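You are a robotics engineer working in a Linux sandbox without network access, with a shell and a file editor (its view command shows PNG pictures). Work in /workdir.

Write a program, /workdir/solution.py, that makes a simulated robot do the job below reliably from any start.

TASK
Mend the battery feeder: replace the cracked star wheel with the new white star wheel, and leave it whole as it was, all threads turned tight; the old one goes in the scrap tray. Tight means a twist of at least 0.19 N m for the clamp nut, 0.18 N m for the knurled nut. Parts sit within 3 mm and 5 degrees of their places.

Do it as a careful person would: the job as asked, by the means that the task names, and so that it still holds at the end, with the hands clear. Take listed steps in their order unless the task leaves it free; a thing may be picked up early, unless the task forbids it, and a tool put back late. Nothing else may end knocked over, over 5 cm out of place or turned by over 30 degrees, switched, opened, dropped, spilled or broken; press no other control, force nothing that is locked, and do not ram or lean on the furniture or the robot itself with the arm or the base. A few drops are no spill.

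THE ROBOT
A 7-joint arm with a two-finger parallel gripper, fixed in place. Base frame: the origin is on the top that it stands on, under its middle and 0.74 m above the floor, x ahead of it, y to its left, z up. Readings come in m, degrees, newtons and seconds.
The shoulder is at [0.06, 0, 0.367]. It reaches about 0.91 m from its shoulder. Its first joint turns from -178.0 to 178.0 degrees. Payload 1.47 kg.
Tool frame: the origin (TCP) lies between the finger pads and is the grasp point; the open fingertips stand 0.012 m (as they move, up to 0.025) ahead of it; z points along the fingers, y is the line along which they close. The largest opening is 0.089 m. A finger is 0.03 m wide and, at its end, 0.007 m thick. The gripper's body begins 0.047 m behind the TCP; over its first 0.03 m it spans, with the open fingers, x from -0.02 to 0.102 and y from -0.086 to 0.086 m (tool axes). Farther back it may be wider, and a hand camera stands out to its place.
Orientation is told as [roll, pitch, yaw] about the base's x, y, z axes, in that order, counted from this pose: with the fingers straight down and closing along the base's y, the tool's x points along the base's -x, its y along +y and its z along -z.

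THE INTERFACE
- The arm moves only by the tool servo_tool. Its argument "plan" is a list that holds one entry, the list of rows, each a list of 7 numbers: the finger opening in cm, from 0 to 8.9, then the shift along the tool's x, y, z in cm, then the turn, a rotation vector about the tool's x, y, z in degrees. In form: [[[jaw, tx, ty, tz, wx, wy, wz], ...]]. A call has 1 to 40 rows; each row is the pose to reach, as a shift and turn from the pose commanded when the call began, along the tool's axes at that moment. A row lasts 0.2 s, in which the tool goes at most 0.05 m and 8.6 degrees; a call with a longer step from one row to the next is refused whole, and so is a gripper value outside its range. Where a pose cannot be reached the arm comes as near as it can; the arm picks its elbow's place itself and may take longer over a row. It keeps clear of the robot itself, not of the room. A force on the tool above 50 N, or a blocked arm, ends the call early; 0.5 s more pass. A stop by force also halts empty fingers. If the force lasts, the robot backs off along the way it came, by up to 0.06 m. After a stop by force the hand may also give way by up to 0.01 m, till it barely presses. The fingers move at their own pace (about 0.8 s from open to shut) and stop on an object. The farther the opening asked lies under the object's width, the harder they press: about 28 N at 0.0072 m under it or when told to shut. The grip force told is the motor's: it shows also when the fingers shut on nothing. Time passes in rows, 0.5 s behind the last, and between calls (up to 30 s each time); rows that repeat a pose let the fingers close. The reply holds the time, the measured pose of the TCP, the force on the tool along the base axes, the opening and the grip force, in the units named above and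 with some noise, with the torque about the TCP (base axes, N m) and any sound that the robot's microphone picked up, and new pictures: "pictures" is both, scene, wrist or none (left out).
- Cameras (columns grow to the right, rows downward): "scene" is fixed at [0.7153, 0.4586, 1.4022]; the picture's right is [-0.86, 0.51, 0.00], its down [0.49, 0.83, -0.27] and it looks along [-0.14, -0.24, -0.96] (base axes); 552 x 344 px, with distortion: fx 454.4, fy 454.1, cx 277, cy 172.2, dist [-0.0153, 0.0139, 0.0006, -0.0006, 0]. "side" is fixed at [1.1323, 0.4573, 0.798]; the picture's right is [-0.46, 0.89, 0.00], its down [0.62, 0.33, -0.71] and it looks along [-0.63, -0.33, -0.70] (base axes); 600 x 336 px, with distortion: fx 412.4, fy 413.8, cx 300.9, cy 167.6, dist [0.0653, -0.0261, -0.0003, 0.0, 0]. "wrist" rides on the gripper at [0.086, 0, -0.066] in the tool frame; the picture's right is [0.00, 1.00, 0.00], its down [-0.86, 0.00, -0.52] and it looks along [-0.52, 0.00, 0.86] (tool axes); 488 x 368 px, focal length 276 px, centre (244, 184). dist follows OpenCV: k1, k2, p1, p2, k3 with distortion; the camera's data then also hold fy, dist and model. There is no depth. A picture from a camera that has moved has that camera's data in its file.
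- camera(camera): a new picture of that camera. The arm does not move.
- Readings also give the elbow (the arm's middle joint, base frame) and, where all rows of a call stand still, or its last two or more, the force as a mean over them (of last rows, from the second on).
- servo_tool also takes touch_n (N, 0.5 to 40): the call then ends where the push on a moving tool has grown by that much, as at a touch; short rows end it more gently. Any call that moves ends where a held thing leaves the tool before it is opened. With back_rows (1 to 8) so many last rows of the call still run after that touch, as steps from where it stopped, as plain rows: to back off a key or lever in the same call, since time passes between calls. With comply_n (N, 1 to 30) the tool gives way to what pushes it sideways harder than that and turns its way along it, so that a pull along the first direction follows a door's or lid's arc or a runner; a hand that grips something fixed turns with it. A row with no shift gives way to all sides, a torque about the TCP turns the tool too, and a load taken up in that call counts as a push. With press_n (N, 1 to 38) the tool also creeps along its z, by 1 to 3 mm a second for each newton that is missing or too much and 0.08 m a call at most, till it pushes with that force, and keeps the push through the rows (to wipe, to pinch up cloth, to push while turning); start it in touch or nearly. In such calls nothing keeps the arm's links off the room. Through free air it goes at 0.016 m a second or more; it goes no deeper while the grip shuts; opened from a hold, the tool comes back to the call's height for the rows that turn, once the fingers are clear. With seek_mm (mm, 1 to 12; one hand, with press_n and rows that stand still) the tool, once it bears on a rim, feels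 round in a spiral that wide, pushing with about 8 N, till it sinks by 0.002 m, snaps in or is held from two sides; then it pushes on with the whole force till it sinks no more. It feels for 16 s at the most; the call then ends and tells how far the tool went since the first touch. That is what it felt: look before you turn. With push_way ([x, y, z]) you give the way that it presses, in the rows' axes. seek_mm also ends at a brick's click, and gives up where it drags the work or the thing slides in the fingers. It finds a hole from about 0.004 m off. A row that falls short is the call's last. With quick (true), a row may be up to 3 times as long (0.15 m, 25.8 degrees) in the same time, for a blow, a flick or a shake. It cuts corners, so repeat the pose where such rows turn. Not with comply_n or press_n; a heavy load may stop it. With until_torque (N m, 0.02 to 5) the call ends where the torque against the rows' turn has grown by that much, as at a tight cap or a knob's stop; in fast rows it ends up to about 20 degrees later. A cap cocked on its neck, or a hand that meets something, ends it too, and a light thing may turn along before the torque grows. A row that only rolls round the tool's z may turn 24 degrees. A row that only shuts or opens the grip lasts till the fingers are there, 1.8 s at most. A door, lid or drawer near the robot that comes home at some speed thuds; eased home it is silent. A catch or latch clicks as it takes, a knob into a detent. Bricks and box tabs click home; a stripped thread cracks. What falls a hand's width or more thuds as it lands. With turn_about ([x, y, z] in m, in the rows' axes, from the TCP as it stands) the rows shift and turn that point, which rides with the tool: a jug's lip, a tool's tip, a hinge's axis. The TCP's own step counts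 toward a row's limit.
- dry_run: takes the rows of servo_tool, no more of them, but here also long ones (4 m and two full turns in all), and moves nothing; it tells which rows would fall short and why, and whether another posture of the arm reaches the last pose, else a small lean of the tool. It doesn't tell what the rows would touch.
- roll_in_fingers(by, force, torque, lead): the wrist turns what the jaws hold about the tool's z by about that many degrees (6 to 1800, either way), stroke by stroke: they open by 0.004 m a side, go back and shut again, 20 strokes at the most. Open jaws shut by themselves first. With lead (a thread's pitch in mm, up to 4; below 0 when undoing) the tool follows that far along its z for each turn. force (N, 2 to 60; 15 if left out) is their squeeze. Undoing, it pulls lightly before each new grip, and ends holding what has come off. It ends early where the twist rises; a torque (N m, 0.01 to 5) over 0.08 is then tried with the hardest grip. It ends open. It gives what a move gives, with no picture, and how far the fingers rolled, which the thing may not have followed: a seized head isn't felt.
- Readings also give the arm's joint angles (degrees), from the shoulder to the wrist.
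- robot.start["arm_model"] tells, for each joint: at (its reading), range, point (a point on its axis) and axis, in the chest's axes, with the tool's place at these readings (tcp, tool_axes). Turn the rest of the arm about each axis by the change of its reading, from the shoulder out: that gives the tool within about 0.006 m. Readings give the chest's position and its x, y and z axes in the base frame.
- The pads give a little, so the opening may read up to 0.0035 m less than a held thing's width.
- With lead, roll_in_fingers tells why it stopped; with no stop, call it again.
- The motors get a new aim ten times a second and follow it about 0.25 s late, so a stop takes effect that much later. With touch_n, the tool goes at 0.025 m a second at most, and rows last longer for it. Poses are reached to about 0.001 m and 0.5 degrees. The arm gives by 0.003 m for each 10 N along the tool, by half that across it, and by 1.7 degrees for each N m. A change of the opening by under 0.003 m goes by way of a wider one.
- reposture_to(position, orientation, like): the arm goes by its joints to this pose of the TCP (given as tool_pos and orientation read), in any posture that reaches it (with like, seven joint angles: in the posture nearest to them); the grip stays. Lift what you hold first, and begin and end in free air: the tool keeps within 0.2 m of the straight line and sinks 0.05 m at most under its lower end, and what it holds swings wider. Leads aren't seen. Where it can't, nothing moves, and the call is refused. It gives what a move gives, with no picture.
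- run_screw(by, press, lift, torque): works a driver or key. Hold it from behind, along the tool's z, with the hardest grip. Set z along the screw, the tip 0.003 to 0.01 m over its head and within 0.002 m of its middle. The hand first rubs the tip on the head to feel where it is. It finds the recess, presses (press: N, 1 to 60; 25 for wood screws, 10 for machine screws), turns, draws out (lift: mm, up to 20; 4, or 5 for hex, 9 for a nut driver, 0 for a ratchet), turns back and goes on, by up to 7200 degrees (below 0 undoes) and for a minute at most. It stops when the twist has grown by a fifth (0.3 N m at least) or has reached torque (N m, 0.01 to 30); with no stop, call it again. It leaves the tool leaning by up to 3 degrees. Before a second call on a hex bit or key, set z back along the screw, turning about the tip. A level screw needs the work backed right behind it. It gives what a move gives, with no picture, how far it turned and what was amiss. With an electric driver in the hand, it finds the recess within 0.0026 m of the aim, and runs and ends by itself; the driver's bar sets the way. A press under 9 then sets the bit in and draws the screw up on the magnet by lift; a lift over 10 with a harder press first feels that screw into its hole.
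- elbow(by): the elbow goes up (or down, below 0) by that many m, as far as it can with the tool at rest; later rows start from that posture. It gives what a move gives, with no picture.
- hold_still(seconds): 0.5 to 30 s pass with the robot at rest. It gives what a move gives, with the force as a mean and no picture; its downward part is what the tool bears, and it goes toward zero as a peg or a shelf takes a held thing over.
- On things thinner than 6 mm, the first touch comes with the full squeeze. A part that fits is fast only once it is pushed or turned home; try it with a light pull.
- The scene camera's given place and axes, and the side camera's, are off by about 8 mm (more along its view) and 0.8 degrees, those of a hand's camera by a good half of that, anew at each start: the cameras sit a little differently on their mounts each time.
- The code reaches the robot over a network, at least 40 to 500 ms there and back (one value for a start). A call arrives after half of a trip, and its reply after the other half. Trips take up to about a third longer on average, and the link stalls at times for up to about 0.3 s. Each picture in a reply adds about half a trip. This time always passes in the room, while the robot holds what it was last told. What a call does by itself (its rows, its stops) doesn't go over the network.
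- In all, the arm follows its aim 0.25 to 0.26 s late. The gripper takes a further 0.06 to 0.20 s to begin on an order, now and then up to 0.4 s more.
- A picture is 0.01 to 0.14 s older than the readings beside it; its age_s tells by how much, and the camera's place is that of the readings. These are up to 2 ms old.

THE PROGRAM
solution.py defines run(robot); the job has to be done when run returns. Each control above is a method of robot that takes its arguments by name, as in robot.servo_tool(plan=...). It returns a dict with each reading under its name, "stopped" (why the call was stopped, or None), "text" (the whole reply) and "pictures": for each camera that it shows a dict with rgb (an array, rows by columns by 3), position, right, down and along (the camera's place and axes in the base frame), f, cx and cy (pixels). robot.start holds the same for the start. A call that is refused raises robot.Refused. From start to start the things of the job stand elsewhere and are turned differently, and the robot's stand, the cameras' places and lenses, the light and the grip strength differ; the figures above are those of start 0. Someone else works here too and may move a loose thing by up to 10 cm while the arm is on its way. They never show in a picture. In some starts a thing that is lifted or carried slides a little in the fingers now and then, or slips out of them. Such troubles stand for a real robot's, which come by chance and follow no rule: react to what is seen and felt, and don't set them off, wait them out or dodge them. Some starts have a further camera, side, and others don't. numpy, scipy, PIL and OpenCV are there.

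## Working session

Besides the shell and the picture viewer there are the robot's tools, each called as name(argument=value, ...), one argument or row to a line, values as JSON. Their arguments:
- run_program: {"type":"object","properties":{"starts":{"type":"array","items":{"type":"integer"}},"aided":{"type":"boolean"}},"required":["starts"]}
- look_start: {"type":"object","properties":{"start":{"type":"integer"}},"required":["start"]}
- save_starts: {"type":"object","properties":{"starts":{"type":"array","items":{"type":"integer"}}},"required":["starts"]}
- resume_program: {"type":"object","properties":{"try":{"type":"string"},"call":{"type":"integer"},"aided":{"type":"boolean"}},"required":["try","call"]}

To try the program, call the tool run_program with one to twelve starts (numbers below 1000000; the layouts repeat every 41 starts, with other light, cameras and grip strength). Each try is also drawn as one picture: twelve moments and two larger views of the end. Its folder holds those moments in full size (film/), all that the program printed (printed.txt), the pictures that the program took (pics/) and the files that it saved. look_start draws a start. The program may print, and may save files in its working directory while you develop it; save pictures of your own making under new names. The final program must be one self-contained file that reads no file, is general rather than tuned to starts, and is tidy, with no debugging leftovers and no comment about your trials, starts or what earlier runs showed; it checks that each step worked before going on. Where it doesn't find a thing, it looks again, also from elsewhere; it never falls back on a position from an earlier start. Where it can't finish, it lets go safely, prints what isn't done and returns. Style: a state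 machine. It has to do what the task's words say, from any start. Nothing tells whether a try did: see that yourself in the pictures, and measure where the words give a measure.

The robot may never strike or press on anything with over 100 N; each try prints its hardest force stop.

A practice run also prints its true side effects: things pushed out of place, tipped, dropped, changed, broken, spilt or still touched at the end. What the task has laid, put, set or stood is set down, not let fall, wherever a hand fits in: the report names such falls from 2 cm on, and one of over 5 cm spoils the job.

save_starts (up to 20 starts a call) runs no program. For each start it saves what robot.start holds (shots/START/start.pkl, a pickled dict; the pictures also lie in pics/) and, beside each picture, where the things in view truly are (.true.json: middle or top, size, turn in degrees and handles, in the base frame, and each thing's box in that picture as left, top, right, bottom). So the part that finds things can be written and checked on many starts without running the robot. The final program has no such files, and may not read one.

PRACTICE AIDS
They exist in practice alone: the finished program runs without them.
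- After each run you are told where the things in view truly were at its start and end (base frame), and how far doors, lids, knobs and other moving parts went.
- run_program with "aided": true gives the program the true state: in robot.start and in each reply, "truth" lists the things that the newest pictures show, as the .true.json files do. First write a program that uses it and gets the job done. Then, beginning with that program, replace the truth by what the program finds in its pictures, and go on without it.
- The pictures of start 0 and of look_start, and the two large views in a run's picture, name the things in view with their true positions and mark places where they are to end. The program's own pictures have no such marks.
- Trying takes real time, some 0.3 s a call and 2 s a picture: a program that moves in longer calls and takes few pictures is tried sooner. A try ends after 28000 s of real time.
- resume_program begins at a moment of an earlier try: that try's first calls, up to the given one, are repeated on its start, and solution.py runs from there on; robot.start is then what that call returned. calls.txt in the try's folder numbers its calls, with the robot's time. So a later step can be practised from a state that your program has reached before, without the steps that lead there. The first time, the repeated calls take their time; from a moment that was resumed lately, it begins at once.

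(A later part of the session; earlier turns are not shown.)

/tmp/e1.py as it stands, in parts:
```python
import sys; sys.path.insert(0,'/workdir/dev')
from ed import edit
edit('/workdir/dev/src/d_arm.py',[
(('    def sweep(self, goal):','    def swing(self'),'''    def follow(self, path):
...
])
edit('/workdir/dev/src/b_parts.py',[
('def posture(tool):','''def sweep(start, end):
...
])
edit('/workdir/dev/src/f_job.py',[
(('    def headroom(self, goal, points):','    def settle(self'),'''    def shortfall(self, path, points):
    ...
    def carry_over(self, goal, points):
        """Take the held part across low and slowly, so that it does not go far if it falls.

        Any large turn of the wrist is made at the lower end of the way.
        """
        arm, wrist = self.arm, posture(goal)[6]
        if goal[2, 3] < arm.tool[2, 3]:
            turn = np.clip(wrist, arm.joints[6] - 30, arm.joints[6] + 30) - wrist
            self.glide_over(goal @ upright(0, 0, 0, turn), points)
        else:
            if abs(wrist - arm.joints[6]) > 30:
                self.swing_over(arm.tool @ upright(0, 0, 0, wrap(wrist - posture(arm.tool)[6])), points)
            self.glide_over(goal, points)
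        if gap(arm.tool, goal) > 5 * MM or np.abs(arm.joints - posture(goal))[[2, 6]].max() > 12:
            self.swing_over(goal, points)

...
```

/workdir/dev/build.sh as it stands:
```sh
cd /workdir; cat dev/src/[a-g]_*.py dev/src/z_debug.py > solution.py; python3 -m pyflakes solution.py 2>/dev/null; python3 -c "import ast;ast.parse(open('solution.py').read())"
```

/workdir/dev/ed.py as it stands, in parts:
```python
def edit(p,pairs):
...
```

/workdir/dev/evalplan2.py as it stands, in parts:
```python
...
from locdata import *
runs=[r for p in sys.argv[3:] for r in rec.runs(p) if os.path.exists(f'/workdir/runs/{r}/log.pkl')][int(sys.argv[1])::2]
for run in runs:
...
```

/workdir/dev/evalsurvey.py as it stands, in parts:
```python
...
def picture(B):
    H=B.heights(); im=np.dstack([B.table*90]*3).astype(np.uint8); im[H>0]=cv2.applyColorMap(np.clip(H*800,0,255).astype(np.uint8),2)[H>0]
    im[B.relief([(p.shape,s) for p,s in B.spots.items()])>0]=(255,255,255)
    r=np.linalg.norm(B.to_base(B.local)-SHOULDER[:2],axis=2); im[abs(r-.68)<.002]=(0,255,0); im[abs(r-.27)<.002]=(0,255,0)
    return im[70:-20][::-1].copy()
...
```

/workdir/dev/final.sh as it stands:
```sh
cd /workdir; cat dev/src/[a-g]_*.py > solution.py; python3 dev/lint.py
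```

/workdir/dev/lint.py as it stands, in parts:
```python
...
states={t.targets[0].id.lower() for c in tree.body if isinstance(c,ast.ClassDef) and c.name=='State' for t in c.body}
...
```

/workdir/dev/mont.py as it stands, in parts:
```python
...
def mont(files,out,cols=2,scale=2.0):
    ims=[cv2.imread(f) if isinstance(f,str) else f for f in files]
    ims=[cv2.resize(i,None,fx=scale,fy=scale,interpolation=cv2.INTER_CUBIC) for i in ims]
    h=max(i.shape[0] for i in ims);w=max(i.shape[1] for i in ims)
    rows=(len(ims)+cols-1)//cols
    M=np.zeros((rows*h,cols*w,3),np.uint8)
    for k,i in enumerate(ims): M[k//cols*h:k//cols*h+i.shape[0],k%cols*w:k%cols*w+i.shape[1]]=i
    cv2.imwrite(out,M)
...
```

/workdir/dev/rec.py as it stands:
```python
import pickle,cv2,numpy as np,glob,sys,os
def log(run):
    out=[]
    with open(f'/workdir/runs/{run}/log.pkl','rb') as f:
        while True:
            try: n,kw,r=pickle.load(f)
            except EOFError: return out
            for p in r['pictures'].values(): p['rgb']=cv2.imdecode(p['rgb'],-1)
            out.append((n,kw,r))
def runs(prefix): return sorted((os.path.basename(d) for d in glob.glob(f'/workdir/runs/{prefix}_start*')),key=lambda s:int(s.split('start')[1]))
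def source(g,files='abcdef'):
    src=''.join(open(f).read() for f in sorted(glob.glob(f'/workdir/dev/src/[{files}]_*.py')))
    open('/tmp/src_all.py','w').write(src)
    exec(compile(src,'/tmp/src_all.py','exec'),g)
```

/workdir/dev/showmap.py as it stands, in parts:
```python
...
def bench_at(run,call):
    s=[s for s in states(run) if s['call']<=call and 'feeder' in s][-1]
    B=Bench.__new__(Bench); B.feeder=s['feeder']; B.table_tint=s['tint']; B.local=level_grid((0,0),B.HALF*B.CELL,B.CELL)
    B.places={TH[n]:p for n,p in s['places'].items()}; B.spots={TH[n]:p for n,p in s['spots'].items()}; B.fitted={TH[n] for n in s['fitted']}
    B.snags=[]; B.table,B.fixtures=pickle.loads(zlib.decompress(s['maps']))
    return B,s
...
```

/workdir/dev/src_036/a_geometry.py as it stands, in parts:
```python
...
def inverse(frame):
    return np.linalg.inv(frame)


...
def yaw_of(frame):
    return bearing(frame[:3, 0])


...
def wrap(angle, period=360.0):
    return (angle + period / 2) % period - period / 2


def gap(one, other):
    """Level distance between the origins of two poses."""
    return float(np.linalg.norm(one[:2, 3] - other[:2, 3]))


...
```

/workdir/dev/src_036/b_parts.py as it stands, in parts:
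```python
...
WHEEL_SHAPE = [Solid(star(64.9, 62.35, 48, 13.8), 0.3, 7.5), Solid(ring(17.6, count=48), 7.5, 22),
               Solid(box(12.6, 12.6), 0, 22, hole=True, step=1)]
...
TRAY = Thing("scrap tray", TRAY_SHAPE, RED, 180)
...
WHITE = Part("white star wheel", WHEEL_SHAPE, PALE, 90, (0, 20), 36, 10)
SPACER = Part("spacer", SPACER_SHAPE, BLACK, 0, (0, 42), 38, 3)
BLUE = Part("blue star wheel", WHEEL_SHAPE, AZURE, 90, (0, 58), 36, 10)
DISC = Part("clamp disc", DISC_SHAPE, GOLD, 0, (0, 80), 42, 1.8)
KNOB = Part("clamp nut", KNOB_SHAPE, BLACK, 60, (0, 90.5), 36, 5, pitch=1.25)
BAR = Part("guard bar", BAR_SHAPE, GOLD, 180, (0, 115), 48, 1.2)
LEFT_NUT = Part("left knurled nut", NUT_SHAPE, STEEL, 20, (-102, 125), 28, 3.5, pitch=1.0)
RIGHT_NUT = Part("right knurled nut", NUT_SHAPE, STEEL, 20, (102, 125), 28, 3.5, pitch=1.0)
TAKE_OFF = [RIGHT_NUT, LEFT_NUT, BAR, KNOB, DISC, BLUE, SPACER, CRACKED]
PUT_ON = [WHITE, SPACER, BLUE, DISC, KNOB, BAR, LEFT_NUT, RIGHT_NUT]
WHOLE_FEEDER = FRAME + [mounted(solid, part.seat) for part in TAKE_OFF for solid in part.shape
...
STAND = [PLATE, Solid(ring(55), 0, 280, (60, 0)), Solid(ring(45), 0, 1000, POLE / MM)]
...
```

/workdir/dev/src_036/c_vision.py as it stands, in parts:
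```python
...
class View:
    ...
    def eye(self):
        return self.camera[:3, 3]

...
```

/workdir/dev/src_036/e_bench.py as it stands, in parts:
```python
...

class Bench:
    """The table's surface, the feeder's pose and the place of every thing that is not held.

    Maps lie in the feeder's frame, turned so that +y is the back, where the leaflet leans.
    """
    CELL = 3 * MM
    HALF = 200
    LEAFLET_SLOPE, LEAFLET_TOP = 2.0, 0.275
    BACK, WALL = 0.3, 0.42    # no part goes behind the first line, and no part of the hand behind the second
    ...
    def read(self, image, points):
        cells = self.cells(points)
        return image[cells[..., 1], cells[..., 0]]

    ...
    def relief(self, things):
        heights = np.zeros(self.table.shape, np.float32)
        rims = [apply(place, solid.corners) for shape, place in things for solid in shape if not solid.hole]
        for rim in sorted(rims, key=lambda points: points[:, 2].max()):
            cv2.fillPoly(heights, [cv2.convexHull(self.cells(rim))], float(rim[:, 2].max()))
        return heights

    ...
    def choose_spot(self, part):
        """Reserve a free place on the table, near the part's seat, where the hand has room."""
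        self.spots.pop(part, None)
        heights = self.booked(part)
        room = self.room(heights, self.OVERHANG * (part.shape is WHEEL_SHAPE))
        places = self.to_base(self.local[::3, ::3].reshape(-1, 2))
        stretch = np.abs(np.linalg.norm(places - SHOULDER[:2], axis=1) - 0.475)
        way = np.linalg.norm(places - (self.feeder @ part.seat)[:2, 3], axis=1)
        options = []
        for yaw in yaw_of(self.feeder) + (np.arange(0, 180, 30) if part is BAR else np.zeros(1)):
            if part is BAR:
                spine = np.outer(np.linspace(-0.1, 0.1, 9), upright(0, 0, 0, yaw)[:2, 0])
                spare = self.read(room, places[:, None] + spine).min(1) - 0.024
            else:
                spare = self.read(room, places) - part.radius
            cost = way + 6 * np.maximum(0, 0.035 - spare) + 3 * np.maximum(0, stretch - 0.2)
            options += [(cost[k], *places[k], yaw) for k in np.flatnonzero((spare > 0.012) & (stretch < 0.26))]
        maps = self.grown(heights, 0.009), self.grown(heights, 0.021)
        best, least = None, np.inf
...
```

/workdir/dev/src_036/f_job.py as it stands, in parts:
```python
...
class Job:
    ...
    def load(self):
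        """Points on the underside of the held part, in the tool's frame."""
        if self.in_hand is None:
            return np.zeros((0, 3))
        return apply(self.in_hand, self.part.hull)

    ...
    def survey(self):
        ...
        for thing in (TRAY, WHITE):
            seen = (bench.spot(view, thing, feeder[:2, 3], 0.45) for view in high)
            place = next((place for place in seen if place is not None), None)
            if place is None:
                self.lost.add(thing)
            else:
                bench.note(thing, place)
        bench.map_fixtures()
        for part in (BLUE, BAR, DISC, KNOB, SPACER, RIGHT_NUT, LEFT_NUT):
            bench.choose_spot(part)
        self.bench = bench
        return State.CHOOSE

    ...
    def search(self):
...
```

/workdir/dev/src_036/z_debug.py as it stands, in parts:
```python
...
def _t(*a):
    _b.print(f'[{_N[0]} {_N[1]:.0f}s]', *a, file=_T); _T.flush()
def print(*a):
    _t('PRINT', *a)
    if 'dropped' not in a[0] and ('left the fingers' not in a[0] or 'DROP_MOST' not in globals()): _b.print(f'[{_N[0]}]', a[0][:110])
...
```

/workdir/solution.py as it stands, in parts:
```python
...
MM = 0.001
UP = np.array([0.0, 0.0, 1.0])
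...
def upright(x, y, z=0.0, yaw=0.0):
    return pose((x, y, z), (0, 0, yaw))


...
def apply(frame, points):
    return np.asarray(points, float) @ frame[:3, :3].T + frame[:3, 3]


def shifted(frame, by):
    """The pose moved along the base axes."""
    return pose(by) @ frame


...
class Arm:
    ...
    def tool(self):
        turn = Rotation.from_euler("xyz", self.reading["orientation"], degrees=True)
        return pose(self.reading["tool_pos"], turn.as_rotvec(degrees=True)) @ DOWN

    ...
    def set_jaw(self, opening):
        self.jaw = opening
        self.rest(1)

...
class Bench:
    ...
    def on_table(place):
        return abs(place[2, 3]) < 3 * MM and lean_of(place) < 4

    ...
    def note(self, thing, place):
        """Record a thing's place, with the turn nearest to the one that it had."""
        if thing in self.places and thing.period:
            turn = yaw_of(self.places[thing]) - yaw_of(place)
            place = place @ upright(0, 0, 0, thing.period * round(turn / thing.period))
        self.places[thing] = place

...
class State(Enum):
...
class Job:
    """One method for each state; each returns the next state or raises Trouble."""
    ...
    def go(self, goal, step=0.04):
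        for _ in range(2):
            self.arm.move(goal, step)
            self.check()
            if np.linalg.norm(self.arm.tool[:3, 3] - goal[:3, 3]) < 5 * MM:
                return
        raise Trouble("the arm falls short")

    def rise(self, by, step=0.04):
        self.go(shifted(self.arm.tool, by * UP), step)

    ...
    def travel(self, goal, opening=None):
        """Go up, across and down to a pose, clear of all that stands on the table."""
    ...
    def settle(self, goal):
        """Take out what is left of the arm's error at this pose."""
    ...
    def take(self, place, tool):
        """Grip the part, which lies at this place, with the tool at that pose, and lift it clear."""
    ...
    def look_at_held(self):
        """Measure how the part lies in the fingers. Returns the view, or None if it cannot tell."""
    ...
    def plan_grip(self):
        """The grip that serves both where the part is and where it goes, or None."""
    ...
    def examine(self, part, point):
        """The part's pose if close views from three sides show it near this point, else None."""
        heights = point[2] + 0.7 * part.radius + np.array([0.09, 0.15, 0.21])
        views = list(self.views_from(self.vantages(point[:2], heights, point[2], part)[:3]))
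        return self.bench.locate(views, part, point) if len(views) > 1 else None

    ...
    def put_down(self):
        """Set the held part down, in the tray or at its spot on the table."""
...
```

```bash
cd /workdir; sed -i "s#/workdir/dev/src/##; s/wrap(wrist - posture(arm.tool)\[6\])/wrist - posture(arm.tool)[6]/" /tmp/e1.py; python3 /tmp/e1.py; sh dev/final.sh | grep -v swing_open; cat > dev/evalspots.py <<'E'
# spots on the real maps of earlier runs
import sys; sys.path.insert(0,'/workdir/dev')
from locdata import *
runs=[r for p in sys.argv[1:] for r in rec.runs(p) if os.path.exists(f'/workdir/runs/{r}/log.pkl')]
ims=[]; Y=[]
for run in runs:
    s=[s for s in states(run) if 'feeder' in s][0]; B,_=bench_at(run,s['call'])
    B.fixtures=np.maximum(np.where(np.isclose(B.fixtures,0.11),0,B.fixtures),B.relief([(STAND,np.eye(4))])).astype(np.float32)
    if WHITE not in B.places or TRAY not in B.places: continue
    B.spots={}
    try:
        for part in SPOT_ORDER: B.choose_spot(part)
    except Trouble as e: print(run,e); continue
    P=[inverse(B.feeder)@B.spots[p] for p in TAKE_OFF[:-1]]
    Y.append([p[1,3] for p in P]+[gap(B.spots[p],B.feeder@p.seat) for p in TAKE_OFF[:-1]]+[abs(wrap(yaw_of(P[2]),180))])
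    im=picture(B)[25:245,55:345].copy(); cv2.putText(im,run[9:],(3,14),0,0.5,(255,255,0)); ims.append(im)
Y=np.array(Y); print([p.name[:7] for p in TAKE_OFF[:-1]]); print('y<-50',(Y[:,:7]<-0.05).sum(0),'of',len(Y),'y<30',(Y[:,:7]<0.03).sum(0),'way',np.round(Y[:,7:14].mean(0)*1000),np.round(Y[:,7:14].max(0)*1000),'bar turned',(Y[:,14]>1).sum())
mont(ims[:24],'v/m.png',6,1.0)
E
python3 - <<'E'
import sys; sys.path.insert(0,'/workdir/dev')
from ed import edit
edit('b_parts.py',[('PUT_ON = [WHITE','SPOT_ORDER = [BLUE, BAR, DISC, KNOB, SPACER, RIGHT_NUT, LEFT_NUT]\nPUT_ON = [WHITE')])
edit('f_job.py',[('for part in (BLUE, BAR, DISC, KNOB, SPACER, RIGHT_NUT, LEFT_NUT):','for part in SPOT_ORDER:')])
E
sed -i 's/for part in (BLUE, BAR, DISC, KNOB, SPACER, RIGHT_NUT, LEFT_NUT)/for part in SPOT_ORDER/' dev/evalplan.py dev/evalplan2.py dev/model.py
time python3 dev/evalspots.py 024 032 033
```

```text
2030 lines
['right k', 'left kn', 'guard b', 'clamp n', 'clamp d', 'blue st', 'spacer']
y<-50 [17 12 34 10  4  6 18] of 36 y<30 [24 12 34 10  4  6 21] way [136. 158. 142. 177. 166. 186. 196.] [216. 261. 176. 203. 200. 250. 308.] bar turned 0
real	0m7.116s
user	0m6.611s
sys	0m0.610s
```

View /workdir/v/m.png

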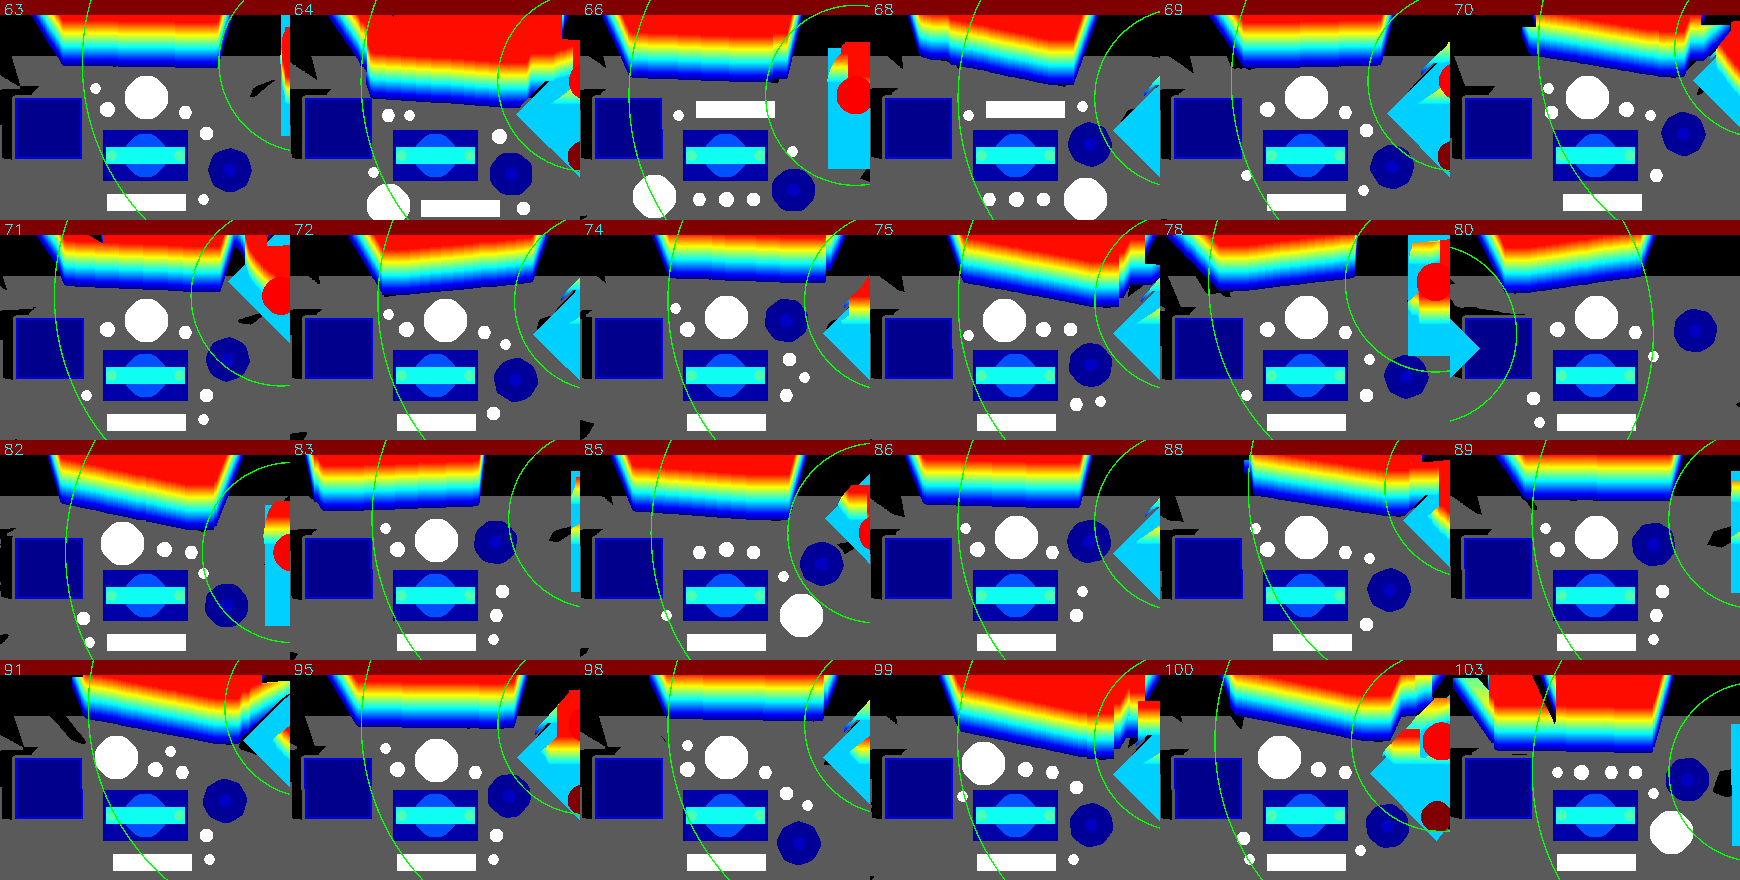

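```bash
cd /workdir; for r in 031_start20 030_start15 023_start4 023_start6; do echo == $r; grep -A9 "DROPPED guard bar" runs/$r/trace.txt | cut -c1-150 | head -8; done; python3 - <<'E'
import sys,re; sys.path.insert(0,'dev')
import rec; rec.source(globals())
for run in ['031_start20','030_start15','023_start4','023_start6']:
    t=open(f'runs/{run}/trace.txt').read(); i=int(re.search(r'\[(\d+) \d+s\] DROPPED guard bar',t)[1]); L=rec.log(run)
    T=[t for t in L[0][2]['truth'] if t['name']=='guard bar'][0]
    seen=[(j,t['centre']) for j in range(i,len(L)) for t in L[j][2].get('truth',[]) if t['name']=='guard bar' and L[j][2]['pictures']]
    print(run,T['centre'],T['yaw'],seen[:1],seen[-1:])
E
```

```text
== 031_start20
[475 859s] DROPPED guard bar at [-2.1, 2.9, 179.0] y179.8 l172.5
[475 859s] PRINT Trouble: the guard bar has left the fingers.
[475 859s] RECOVER guard bar seat
[477 862s] SEARCH guard bar seat
[483 872s]   locate guard bar near [450.0, 129.0, 120.0] None feeder frame None sup 0.54
[515 932s] PRINT Trouble: the guard bar is not to be seen.
[515 932s] RECOVER guard bar seat
[516 933s] SEARCH guard bar seat
== 030_start15
[443 841s] DROPPED guard bar at [-7.5, -65.0, 179.8] y179.7 l171.8
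[443 841s] PRINT Trouble: the guard bar has left the fingers.
[443 841s] RECOVER guard bar seat
[445 845s] SEARCH guard bar seat
[457 865s]   locate guard bar near [559.0, 245.0, 17.0] None feeder frame None sup 0.79
[481 920s] PRINT Trouble: the guard bar is not to be seen.
[481 920s] RECOVER guard bar seat
[482 921s] SEARCH guard bar seat
== 023_start4
[151 342s] DROPPED guard bar at [2.9, -31.8, 179.4] y-179.9 l172.0
[151 342s] PRINT dropped guard bar
[151 342s] PRINT Trouble: the guard bar has left the fingers.
[151 342s] RECOVER guard bar table
[153 346s] SEARCH guard bar table
[165 365s]   locate guard bar near [237.0, 537.0, 70.0] None feeder frame None sup 0.69
[189 430s] PRINT Trouble: the guard bar is not to be seen.
[189 430s] RECOVER guard bar table
== 023_start6
[111 268s] DROPPED guard bar at [3.5, -48.7, 179.8] y179.8 l172.1
[111 268s] PRINT dropped guard bar
[111 268s] PRINT Trouble: the guard bar has left the fingers.
[111 268s] RECOVER guard bar table
[113 272s] SEARCH guard bar table
[121 287s]   locate guard bar near [131.0, 638.0, 5.0] None feeder frame None sup 0.57
[149 373s] PRINT Trouble: the guard bar is not to be seen.
[149 373s] RECOVER guard bar table
031_start20 [0.45, 0.13, 0.12] 180.0 [(479, [0.932, 1.043, -0.735])] [(557, [0.932, 1.043, -0.735])]
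030_start15 [0.55, 0.18, 0.12] 180.0 [(447, [0.296, 0.575, -0.735])] [(521, [0.296, 0.575, -0.735])]
023_start4 [0.261, 0.516, 0.12] -135.0 [(155, [-0.539, 1.223, -0.735])] [(529, [-0.539, 1.223, -0.735])]
023_start6 [0.191, 0.587, 0.12] -135.0 [(115, [0.153, 0.623, 0.07])] [(248, [0.153, 0.623, 0.07])]
```

```bash
cd /workdir; python3 - <<'E'
import json,numpy as np,glob,cv2
for run in ['036_start1005','036_start1015']:
  n=0
  for f in sorted(glob.glob(f'runs/{run}/pics/*_wrist.json'))[15:]:
    j=json.load(open(f)); im=cv2.imread(f[:-4]+'png').astype(int); b,g,r=im[...,0],im[...,1],im[...,2]
    m=((r>110)&(g>0.62*r)&(b<0.35*r)).astype(np.uint8); k,lab,st,c=cv2.connectedComponentsWithStats(m)
    for i in range(1,k):
        if st[i,4]<60: continue
        d=np.array(j['along'])+(c[i,0]-244)/j['f']*np.array(j['right'])+(c[i,1]-184)/j['f']*np.array(j['down']); p=np.array(j['position'])
        q=p+d*(0.0-p[2])/d[2]
        F={'036_start1005':((0.55,0.13),180),'036_start1015':((0.261,0.516),-135)}[run]; a=np.radians(F[1]); R=np.array([[np.cos(a),-np.sin(a)],[np.sin(a),np.cos(a)]])
        if ((q[:2]-F[0])@R)[1]<-0.225 and n<4:
            q=p+d*(-0.735-p[2])/d[2]; print(f[-24:],st[i,4],np.round((q[:2]-F[0])@R,2)); n+=1
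E
```

```text
1005/pics/157_wrist.json 211 [-0.38 -0.87]
1005/pics/159_wrist.json 207 [-0.39 -0.91]
1005/pics/177_wrist.json 557 [-0.36 -0.83]
1005/pics/179_wrist.json 224 [-0.38 -0.88]
1015/pics/159_wrist.json 610 [ 0.53 -0.31]
1015/pics/161_wrist.json 659 [ 0.51 -0.25]
1015/pics/312_wrist.json 1006 [ 0.52 -0.27]
1015/pics/323_wrist.json 915 [ 0.52 -0.27]
```

```bash
cd /workdir; python3 - <<'E'
import sys,re; sys.path.insert(0,'dev')
import rec
L=rec.log('028_start15')
for n,k,r in L:
    T=[t for t in r.get('truth',[]) if t['name']=='guard bar' and t.get('tilt',0)>3]
    if T: print(T[0]); break
print([t for t in L[0][2]['truth'] if t['name'] in('leaflet','guard bar')])
E
cat dev/mkresume.py
```

```text
{'name': 'guard bar', 'centre': [0.551, 0.302, 0.013], 'size': [0.236, 0.048, 0.01], 'yaw': 162.0, 'tilt': 172, 'foot_top_z': [0.0, 0.026]}
[{'name': 'guard bar', 'centre': [0.55, 0.18, 0.12], 'size': [0.236, 0.048, 0.01], 'yaw': 180.0, 'tilt': 0, 'foot_top_z': [0.115, 0.125]}]
# mkresume.py RUN call [stop] : a practice build that goes on from the state recorded at that call
import sys,pickle,base64,subprocess; sys.path.insert(0,'/workdir/dev')
run,call=sys.argv[1],int(sys.argv[2]); S=[]
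try:
    with open(f'/workdir/runs/{run}/states.pkl','rb') as f:
        while True: S.append(pickle.load(f))
except EOFError: pass
s=[s for s in S if s['call']==call][-1 if len(sys.argv)<4 else 0]; print(s['state'],s['part'],s['lost'])
subprocess.run(['sh','/workdir/dev/build.sh'],check=True,cwd='/workdir')
open('/workdir/solution.py','a').write(f'''
import base64
def _resume(self): _N[0] = {call}; return _restore(self, _pickle.loads(base64.b64decode({base64.b64encode(pickle.dumps(s))!r})))
Job.survey = _resume
''')
```

```bash
cd /workdir; python3 - <<'E'
import sys; sys.path.insert(0,'/workdir/dev')
from ed import edit
edit('b_parts.py',[('SPOT_ORDER = [BLUE, BAR, DISC, KNOB, SPACER, RIGHT_NUT, LEFT_NUT]','SPOT_ORDER = [BAR, BLUE, KNOB, SPACER, LEFT_NUT, RIGHT_NUT, DISC]')])
edit('e_bench.py',[
('''        way = np.linalg.norm(places - (self.feeder @ part.seat)[:2, 3], axis=1)
''','''        way = np.linalg.norm(places - (self.feeder @ part.seat)[:2, 3], axis=1)
        forward = np.maximum(0, 0.08 - self.local[::3, ::3, 1].ravel())
        way += forward * (0.3 if part.shape is WHEEL_SHAPE else 1.5)
'''),
])
E
time python3 dev/evalspots.py 024 032 033
```

```text
024_start64 there is no room to put the blue star wheel down
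['right k', 'left kn', 'guard b', 'clamp n', 'clamp d', 'blue st', 'spacer']
y<-50 [ 0  0  0  0  7 24  0] of 35 y<30 [ 2  0  0  0  7 31  0] way [191. 202. 146. 200. 236. 239. 227.] [265. 266. 203. 246. 358. 292. 265.] bar turned 2
real	0m7.161s
user	0m6.710s
sys	0m0.565s
```

View /workdir/v/m.png

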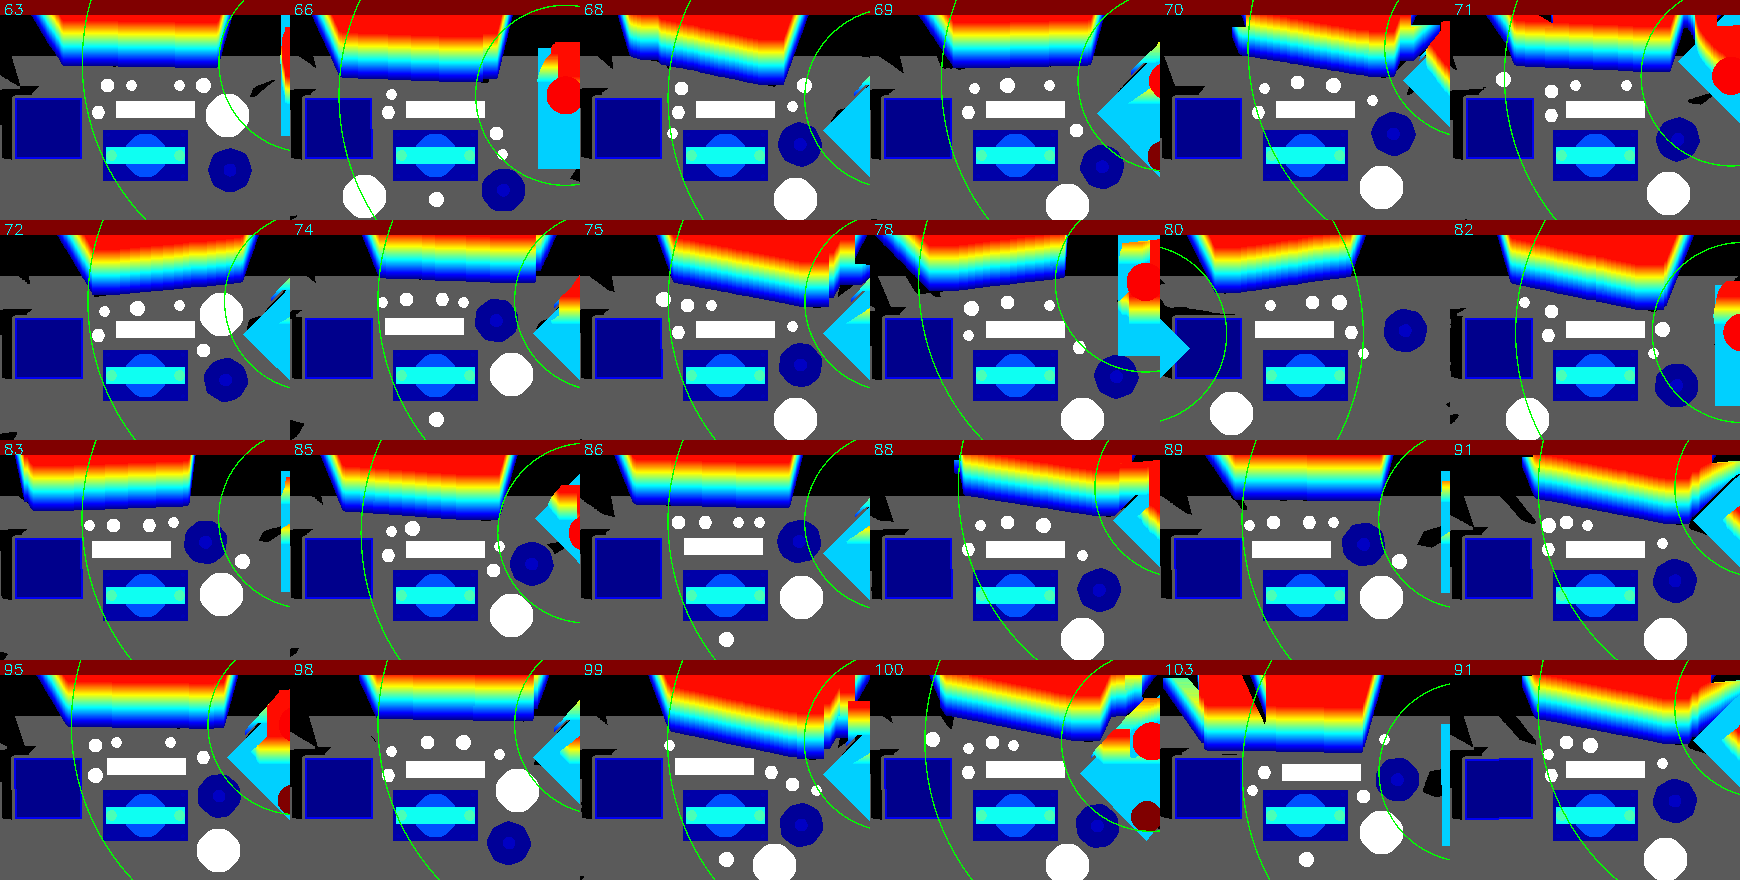

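```bash
cd /workdir; cat > dev/x_bar.py <<'E'

# ---- practice: let the bar fall again and again
_pick = Job.pick_up
def _truth(job, name):
    for cam in ('scene', 'wrist'):
        r = job.robot.camera(camera=cam)
        T = [t for t in r.get('truth', []) if t['name'] == name and 'centre' in t]
        if T: return T[0], [t for t in r['truth'] if t['name'] == 'leaflet']
    return None, []
def _exp(self):
    if self.part is not BAR or _S[0] == 'exp': return _pick(self)
    arm, bench = self.arm, self.bench; rng = np.random.default_rng(int(abs(bench.feeder[0, 3] * 1e6)))
    seat = bench.feeder @ BAR.seat; _S[0] = 'exp'; out = []
    for k in range(BAR_N):
        try:
            self.part, self.target = BAR, 'seat'
            place = bench.places[BAR]; seated = BAR in bench.fitted
            grip = self.plan_grip()
            if grip is None: out.append('nogrip'); break
            self.travel(shifted(place @ grip, 0.05 * UP), BAR.opening)
            if not seated and not bench.on_table(place):
                self.take(place, place @ grip); self.target = 'table'; self.put_down(); continue
            h, y = BAR_CASES[rng.integers(len(BAR_CASES))]
            self.take(place, place @ grip)
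            home = seat @ inverse(self.in_hand)
            if not seated: self.travel(shifted(home, (20 + 12) * MM * UP)); self.look_at_held(); home = seat @ inverse(self.in_hand)
            goal = shifted(home, (20 + h) * MM * UP); self.go(goal, 0.005); self.settle(goal)
            way = inverse(arm.tool)[:3, :3] @ bench.feeder[:3, 1] * 0.015 * np.sign(y)
            n = int(abs(y) / 15); op = 100 * (BAR.span + 0.004)
            rows = [[0 if i < n else op, *(100 * way * i), 0, 0, 0] for i in range(1, n + 3)]
            arm.reading = arm.robot.servo_tool(plan=[np.array(rows + [rows[-1]] * 5, float).tolist()])
            at = apply(inverse(bench.feeder), arm.tool[:3, 3])
            self.in_hand = None; arm.set_jaw(BAR.opening); self.rise(0.06)
            T, leaf = _truth(self, 'guard bar')
            if T is None: out.append(f'h{h}y{y}:UNSEEN'); break
            c = apply(inverse(bench.feeder), T['centre']) * 1000
            res = 'seat' if np.linalg.norm(c - (0, 0, 120)) < 3 else 'FLOOR' if c[2] < -100 else f"{c[0]:.0f},{c[1]:.0f},{c[2]:.0f}t{T.get('tilt')}"
            out.append(f'h{h}y{y}:{res}'); _t('CASE', out[-1], np.round(at * 1000), leaf)
            if res == 'FLOOR': break
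            if res == 'seat': bench.places[BAR] = seat; bench.fitted.add(BAR)
            elif c[2] < 7: 
                bench.places[BAR] = upright(*T['centre'][:2], 0, yaw_of(seat) + wrap(T['yaw'] - yaw_of(seat), 180))
            else:
                bench.places[BAR] = upright(*T['centre'][:2], 0, T['yaw']); P = self.examine(BAR, np.array(T['centre']))
                if P is None: out.append('nolocate'); break
                bench.note(BAR, P)
        except Trouble as e:
            out.append(str(e)); break
    _b.print(' '.join(out))
    return State.DONE
Job.pick_up = _exp
E
sh dev/build.sh; echo "BAR_N=14; BAR_CASES=[(3,0),(3,0),(18,0),(18,0),(10,0),(5,15),(5,30),(5,45),(18,15),(18,30),(18,45)]" >> solution.py; cat dev/x_bar.py >> solution.py
```

```text
(no output)
```

run_program(
  starts=[3,4,7,13,20,21,30,31],
  aided=true,
)

```text
start 3: the program ran to its end; ended at 249 s after 122 calls; force stops 0; side effects: none; picture: runs/038_start3/film.png
truly, at the start (base frame, m): star wheel middle [0.246, -0.054, 0.011], turned -72.0 degrees; star wheel middle [0.516, -0.191, 0.069], turned 135.0 degrees; clamp disc middle [0.516, -0.191, 0.085], turned 135.0 degrees; guard bar middle [0.516, -0.191, 0.12], turned 135.0 degrees; knurled nut middle [0.588, -0.263, 0.134], turned 135.0 degrees; knurled nut middle [0.444, -0.119, 0.134], turned 135.0 degrees; cracked star wheel middle [0.516, -0.191, 0.031], turned 135.0 degrees; scrap tray top [0.665, -0.452, 0.004], turned 135.0 degrees; leaflet middle [0.308, -0.45, 0.133], turned 131.0 degrees
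truly, at the end (base frame, m): star wheel middle [0.246, -0.054, 0.011], turned -72.0 degrees; star wheel middle [0.516, -0.191, 0.069], turned 135.0 degrees; clamp disc middle [0.517, -0.191, 0.085], turned 135.0 degrees; guard bar middle [0.383, -0.338, 0.015], turned 135.0 degrees; clamp nut middle [0.516, -0.191, 0.102], turned 135.0 degrees; knurled nut middle [0.457, -0.429, 0.01], turned -97.0 degrees; knurled nut middle [0.278, -0.159, 0.01], turned -73.0 degrees; cracked star wheel middle [0.516, -0.191, 0.031], turned 135.0 degrees; scrap tray top [0.665, -0.452, 0.004], turned 135.0 degrees; leaflet middle [0.308, -0.451, 0.133], turned 131.0 degrees; scrap tray middle [0.665, -0.452, 0.018], turned 135.0 degrees
h18y30:-9,199,15t5 nogrip

start 4: the program ran to its end; ended at 457 s after 250 calls; force stops 0; side effects: feeder guard is still touched; picture: runs/038_start4/film.png
truly, at the start (base frame, m): star wheel middle [0.22, 0.245, 0.011], turned 56.0 degrees; star wheel middle [0.261, 0.516, 0.069], turned -135.0 degrees; clamp disc middle [0.261, 0.516, 0.085], turned -135.0 degrees; guard bar middle [0.261, 0.516, 0.12], turned -135.0 degrees; knurled nut middle [0.334, 0.588, 0.134], turned -135.0 degrees; knurled nut middle [0.189, 0.444, 0.134], turned -135.0 degrees; cracked star wheel middle [0.261, 0.516, 0.031], turned -135.0 degrees; scrap tray top [0.523, 0.665, 0.004], turned -135.0 degrees
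truly, at the end (base frame, m): star wheel middle [0.22, 0.245, 0.011], turned 56.0 degrees; star wheel middle [0.261, 0.516, 0.069], turned -135.0 degrees; clamp disc middle [0.261, 0.517, 0.085], turned -135.0 degrees; guard bar middle [0.269, 0.51, 0.135], turned -129.0 degrees; knurled nut middle [0.511, 0.457, 0.01], turned -10.0 degrees; knurled nut middle [0.347, 0.25, 0.01], turned -101.0 degrees; cracked star wheel middle [0.261, 0.516, 0.031], turned -135.0 degrees; scrap tray top [0.523, 0.665, 0.004], turned -135.0 degrees; scrap tray middle [0.523, 0.665, 0.018], turned -135.0 degrees; leaflet middle [0.544, 0.288, 0.133], turned -136.0 degrees
h18y45:-10,181,5t0 h10y0:-0,-5,128t8 h18y0:-0,-5,128t9 h3y0:seat h18y0:-0,11,128t9 the arm was stopped: stopped in row 4: the force on the tool changed by as much as was asked; the commanded pose now lies on the row's line, as far along as the tool got

start 7: the program ran to its end; ended at 366 s after 181 calls; force stops 0; side effects: feeder guard is still touched; picture: runs/038_start7/film.png
truly, at the start (base frame, m): star wheel middle [0.376, 0.077, 0.011], turned -128.0 degrees; star wheel middle [0.55, 0.23, 0.069], turned 180.0 degrees; clamp disc middle [0.55, 0.23, 0.085], turned 180.0 degrees; guard bar middle [0.55, 0.23, 0.12], turned 180.0 degrees; knurled nut middle [0.652, 0.23, 0.134], turned 180.0 degrees; knurled nut middle [0.448, 0.23, 0.134], turned 180.0 degrees; cracked star wheel middle [0.55, 0.23, 0.031], turned 180.0 degrees; scrap tray top [0.84, 0.15, 0.004], turned 180.0 degrees; leaflet middle [0.556, -0.147, 0.133], turned 179.0 degrees
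truly, at the end (base frame, m): star wheel middle [0.375, 0.076, 0.011], turned -129.0 degrees; star wheel middle [0.55, 0.23, 0.069], turned -180.0 degrees; clamp disc middle [0.55, 0.23, 0.085], turned -179.0 degrees; guard bar middle [0.528, 0.067, 0.035], turned 174.0 degrees; clamp nut middle [0.55, 0.23, 0.102], turned 180.0 degrees; knurled nut middle [0.719, 0.013, 0.01], turned -54.0 degrees; knurled nut middle [0.466, 0.012, 0.01], turned -57.0 degrees; cracked star wheel middle [0.55, 0.23, 0.031], turned 180.0 degrees; scrap tray top [0.84, 0.15, 0.004], turned 180.0 degrees; leaflet middle [0.556, -0.147, 0.133], turned 179.0 degrees; scrap tray middle [0.84, 0.15, 0.018], turned 180.0 degrees
h18y30:-11,149,5t0 h3y0:seat h3y0:seat h18y15:22,161,10t178 the hand has no room to set the guard bar down

start 13: the program ran to its end; ended at 393 s after 210 calls; force stops 0; side effects: none; picture: runs/038_start13/film.png
truly, at the start (base frame, m): star wheel middle [0.076, 0.319, 0.011], turned -130.0 degrees; star wheel middle [0.191, 0.516, 0.069], turned -135.0 degrees; clamp disc middle [0.191, 0.516, 0.085], turned -135.0 degrees; guard bar middle [0.191, 0.516, 0.12], turned -135.0 degrees; knurled nut middle [0.263, 0.588, 0.134], turned -135.0 degrees; knurled nut middle [0.119, 0.444, 0.134], turned -135.0 degrees; cracked star wheel middle [0.191, 0.516, 0.031], turned -135.0 degrees; scrap tray top [0.452, 0.665, 0.004], turned -135.0 degrees; leaflet middle [0.441, 0.262, 0.133], turned -136.0 degrees
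truly, at the end (base frame, m): star wheel middle [0.076, 0.319, 0.011], turned -130.0 degrees; star wheel middle [0.19, 0.516, 0.069], turned -135.0 degrees; clamp disc middle [0.19, 0.517, 0.085], turned -135.0 degrees; guard bar middle [0.277, 0.442, 0.005], turned -138.0 degrees; clamp nut middle [0.191, 0.516, 0.102], turned -135.0 degrees; knurled nut middle [0.401, 0.417, 0.01], turned -8.0 degrees; knurled nut middle [0.292, 0.31, 0.01], turned -10.0 degrees; cracked star wheel middle [0.191, 0.516, 0.031], turned -135.0 degrees; scrap tray top [0.452, 0.665, 0.004], turned -135.0 degrees; leaflet middle [0.441, 0.262, 0.133], turned -136.0 degrees; scrap tray middle [0.452, 0.665, 0.018], turned -135.0 degrees
h18y45:1,46,70t1 h18y15:-8,109,12t168 h18y15:-9,113,5t180 nogrip

start 20: the program ran to its end; ended at 517 s after 288 calls; force stops 0; side effects: none; picture: runs/038_start20/film.png
truly, at the start (base frame, m): star wheel middle [0.213, 0.062, 0.011], turned -14.0 degrees; star wheel middle [0.45, 0.13, 0.069], turned 180.0 degrees; clamp disc middle [0.45, 0.13, 0.085], turned 180.0 degrees; guard bar middle [0.45, 0.13, 0.12], turned 180.0 degrees; knurled nut middle [0.552, 0.13, 0.134], turned 180.0 degrees; knurled nut middle [0.348, 0.13, 0.134], turned 180.0 degrees; cracked star wheel middle [0.45, 0.13, 0.031], turned 180.0 degrees; scrap tray top [0.74, 0.05, 0.004], turned 180.0 degrees
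truly, at the end (base frame, m): star wheel middle [0.213, 0.062, 0.011], turned -14.0 degrees; star wheel middle [0.45, 0.13, 0.069], turned 180.0 degrees; clamp disc middle [0.45, 0.13, 0.085], turned 180.0 degrees; guard bar middle [0.429, -0.024, 0.005], turned 174.0 degrees; clamp nut middle [0.45, 0.13, 0.102], turned 180.0 degrees; knurled nut middle [0.482, -0.103, 0.012], turned -32.0 degrees; knurled nut middle [0.34, -0.081, 0.01], turned -65.0 degrees; cracked star wheel middle [0.45, 0.13, 0.031], turned 180.0 degrees; scrap tray top [0.74, 0.05, 0.004], turned 180.0 degrees; leaflet middle [0.45, -0.216, 0.133], turned -178.0 degrees; scrap tray middle [0.74, 0.05, 0.018], turned 180.0 degrees
h5y45:-5,183,5t0 h18y0:seat h3y0:seat h5y15:0,-8,128t9 h18y45:-1,197,15t172 h18y15:29,107,12t18 the guard bar has left the fingers

start 21: the program ran to its end; ended at 243 s after 114 calls; force stops 0; side effects: none; picture: runs/038_start21/film.png
truly, at the start (base frame, m): star wheel middle [0.274, 0.022, 0.011], turned -134.0 degrees; star wheel middle [0.55, 0.13, 0.069], turned 180.0 degrees; clamp disc middle [0.55, 0.13, 0.085], turned 180.0 degrees; guard bar middle [0.55, 0.13, 0.12], turned 180.0 degrees; clamp nut middle [0.55, 0.13, 0.102], turned 180.0 degrees; knurled nut middle [0.652, 0.13, 0.134], turned 180.0 degrees; knurled nut middle [0.448, 0.13, 0.134], turned 180.0 degrees; cracked star wheel middle [0.55, 0.13, 0.031], turned 180.0 degrees; scrap tray top [0.84, 0.05, 0.004], turned 180.0 degrees; leaflet middle [0.609, -0.156, 0.133], turned 179.0 degrees
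truly, at the end (base frame, m): star wheel middle [0.274, 0.022, 0.011], turned -134.0 degrees; star wheel middle [0.55, 0.13, 0.069], turned -180.0 degrees; clamp disc middle [0.55, 0.13, 0.085], turned -179.0 degrees; guard bar middle [0.549, -0.027, 0.005], turned -178.0 degrees; clamp nut middle [0.55, 0.13, 0.102], turned 180.0 degrees; knurled nut middle [0.709, 0.056, 0.01], turned -138.0 degrees; knurled nut middle [0.313, -0.098, 0.01], turned 16.0 degrees; cracked star wheel middle [0.55, 0.13, 0.031], turned 180.0 degrees; scrap tray top [0.84, 0.05, 0.004], turned 180.0 degrees; leaflet middle [0.609, -0.157, 0.133], turned 179.0 degrees; scrap tray middle [0.84, 0.05, 0.018], turned 180.0 degrees
h18y30:1,157,5t0 nogrip

start 30: the program ran to its end; ended at 288 s after 132 calls; force stops 0; side effects: none; picture: runs/038_start30/film.png
truly, at the start (base frame, m): star wheel middle [0.309, 0.021, 0.011], turned -27.0 degrees; star wheel middle [0.516, -0.12, 0.069], turned 135.0 degrees; clamp disc middle [0.516, -0.12, 0.085], turned 135.0 degrees; guard bar middle [0.516, -0.12, 0.12], turned 135.0 degrees; knurled nut middle [0.588, -0.192, 0.134], turned 135.0 degrees; knurled nut middle [0.444, -0.048, 0.134], turned 135.0 degrees; cracked star wheel middle [0.516, -0.12, 0.031], turned 135.0 degrees; scrap tray top [0.665, -0.382, 0.004], turned 135.0 degrees; leaflet middle [0.27, -0.373, 0.133], turned 132.0 degrees
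truly, at the end (base frame, m): star wheel middle [0.309, 0.021, 0.011], turned -27.0 degrees; star wheel middle [0.516, -0.12, 0.069], turned 135.0 degrees; clamp disc middle [0.516, -0.12, 0.085], turned 135.0 degrees; guard bar middle [0.435, -0.204, 0.005], turned 136.0 degrees; clamp nut middle [0.516, -0.12, 0.102], turned 135.0 degrees; knurled nut middle [0.397, -0.3, 0.01], turned -115.0 degrees; knurled nut middle [0.296, -0.196, 0.01], turned -93.0 degrees; cracked star wheel middle [0.516, -0.12, 0.031], turned 135.0 degrees; scrap tray top [0.665, -0.382, 0.004], turned 135.0 degrees; leaflet middle [0.27, -0.373, 0.133], turned 132.0 degrees; scrap tray middle [0.665, -0.382, 0.018], turned 135.0 degrees
h18y45:3,165,5t0 h5y30:-2,116,5t0 nogrip

start 31: the program ran to its end; ended at 370 s after 151 calls; force stops 0; side effects: none; picture: runs/038_start31/film.png
truly, at the start (base frame, m): star wheel middle [0.082, 0.356, 0.011], turned -124.0 degrees; star wheel middle [0.261, 0.516, 0.069], turned -135.0 degrees; clamp disc middle [0.261, 0.516, 0.085], turned -135.0 degrees; guard bar middle [0.261, 0.516, 0.12], turned -135.0 degrees; clamp nut middle [0.261, 0.516, 0.102], turned -135.0 degrees; knurled nut middle [0.334, 0.588, 0.134], turned -135.0 degrees; knurled nut middle [0.189, 0.444, 0.134], turned -135.0 degrees; cracked star wheel middle [0.261, 0.516, 0.031], turned -135.0 degrees; scrap tray top [0.523, 0.665, 0.004], turned -135.0 degrees
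truly, at the end (base frame, m): star wheel middle [0.082, 0.356, 0.011], turned -124.0 degrees; star wheel middle [0.261, 0.516, 0.069], turned -135.0 degrees; clamp disc middle [0.261, 0.517, 0.085], turned -134.0 degrees; guard bar middle [0.353, 0.436, 0.005], turned -127.0 degrees; clamp nut middle [0.261, 0.516, 0.102], turned -135.0 degrees; knurled nut middle [0.482, 0.468, 0.01], turned -10.0 degrees; knurled nut middle [0.338, 0.297, 0.01], turned -16.0 degrees; cracked star wheel middle [0.261, 0.516, 0.031], turned -135.0 degrees; scrap tray top [0.523, 0.665, 0.004], turned -135.0 degrees; leaflet middle [0.475, 0.235, 0.133], turned -130.0 degrees; scrap tray middle [0.523, 0.665, 0.018], turned -135.0 degrees
h18y15:-16,133,5t0 h18y30:-7,120,13t172 the guard bar has left the fingers
```

```bash
cd /workdir; python3 - <<'E'
import sys; sys.path.insert(0,'/workdir/dev')
from ed import edit
edit('b_parts.py',[('SPOT_ORDER = [BAR, BLUE, KNOB, SPACER, LEFT_NUT, RIGHT_NUT, DISC]','SPOT_ORDER = [BLUE, BAR, KNOB, SPACER, LEFT_NUT, RIGHT_NUT, DISC]')])
edit('e_bench.py',[
('''        forward = np.maximum(0, 0.08 - self.local[::3, ::3, 1].ravel())
        way += forward * (0.3 if part.shape is WHEEL_SHAPE else 1.5)
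''','''        way += SIDE(part, self.local[::3, ::3, 1].ravel())
'''),
('class Bench:','''import os
def SIDE(part, y):
    v = os.environ.get('V', 'B'); fw = np.maximum(0, 0.08 - y); bk = np.maximum(0, y)
    if v == 'O': return 0 * y
    if part.shape is WHEEL_SHAPE: return 0 * y if v == 'A' else bk
    if part is BAR: return {'A': 0 * y, 'C': bk}.get(v, fw)
    if part is DISC and v in 'DE': return 0 * y
    return fw * {'D': 0.6}.get(v, 1.0)


class Bench:'''),
])
E
cat dev/two.sh
for v in O A B C D E; do echo "== $v"; V=$v python3 dev/evalspots.py 024 032 033 | tail -n +2; cp v/m.png v/m_$v.png; done
```

```text
s=$1; shift; (python3 $s 0 "$@" > /tmp/o0 2>&1 &  python3 $s 1 "$@" > /tmp/o1 2>&1; wait); cat /tmp/o0 /tmp/o1 | sort -k1,1 -k2,2n
== O
y<-50 [16 11 34  4 23  6  9] of 36 y<30 [25 11 34  4 23  6  9] way [108. 155. 142. 159. 221. 186. 175.] [150. 288. 176. 200. 293. 250. 202.] bar turned 0
== A
y<-50 [ 0  3 34  0  2  6  0] of 36 y<30 [ 3  3 34  0  2  6  0] way [139. 181. 142. 162. 240. 186. 183.] [202. 288. 176. 200. 338. 250. 268.] bar turned 0
== B
y<-50 [ 0  1  1  0 17 27  0] of 36 y<30 [ 2  1  1  0 17 35  0] way [188. 199. 147. 201. 204. 234. 225.] [265. 260. 203. 246. 338. 250. 260.] bar turned 2
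== C
y<-50 [ 0  0 36  0  0 27  0] of 36 y<30 [ 0  0 36  0  0 35  0] way [122. 127. 145. 131. 172. 234. 147.] [132. 135. 176. 200. 255. 250. 185.] bar turned 0
== D
y<-50 [ 7 10  1  1 36 27  6] of 36 y<30 [10 10  1  1 36 35  6] way [163. 176. 147. 198. 143. 234. 208.] [221. 246. 203. 246. 293. 250. 246.] bar turned 2
== E
y<-50 [ 0  1  1  0 36 27  0] of 36 y<30 [ 2  1  1  0 36 35  0] way [188. 199. 147. 201. 137. 234. 225.] [265. 260. 203. 246. 293. 250. 260.] bar turned 2
```

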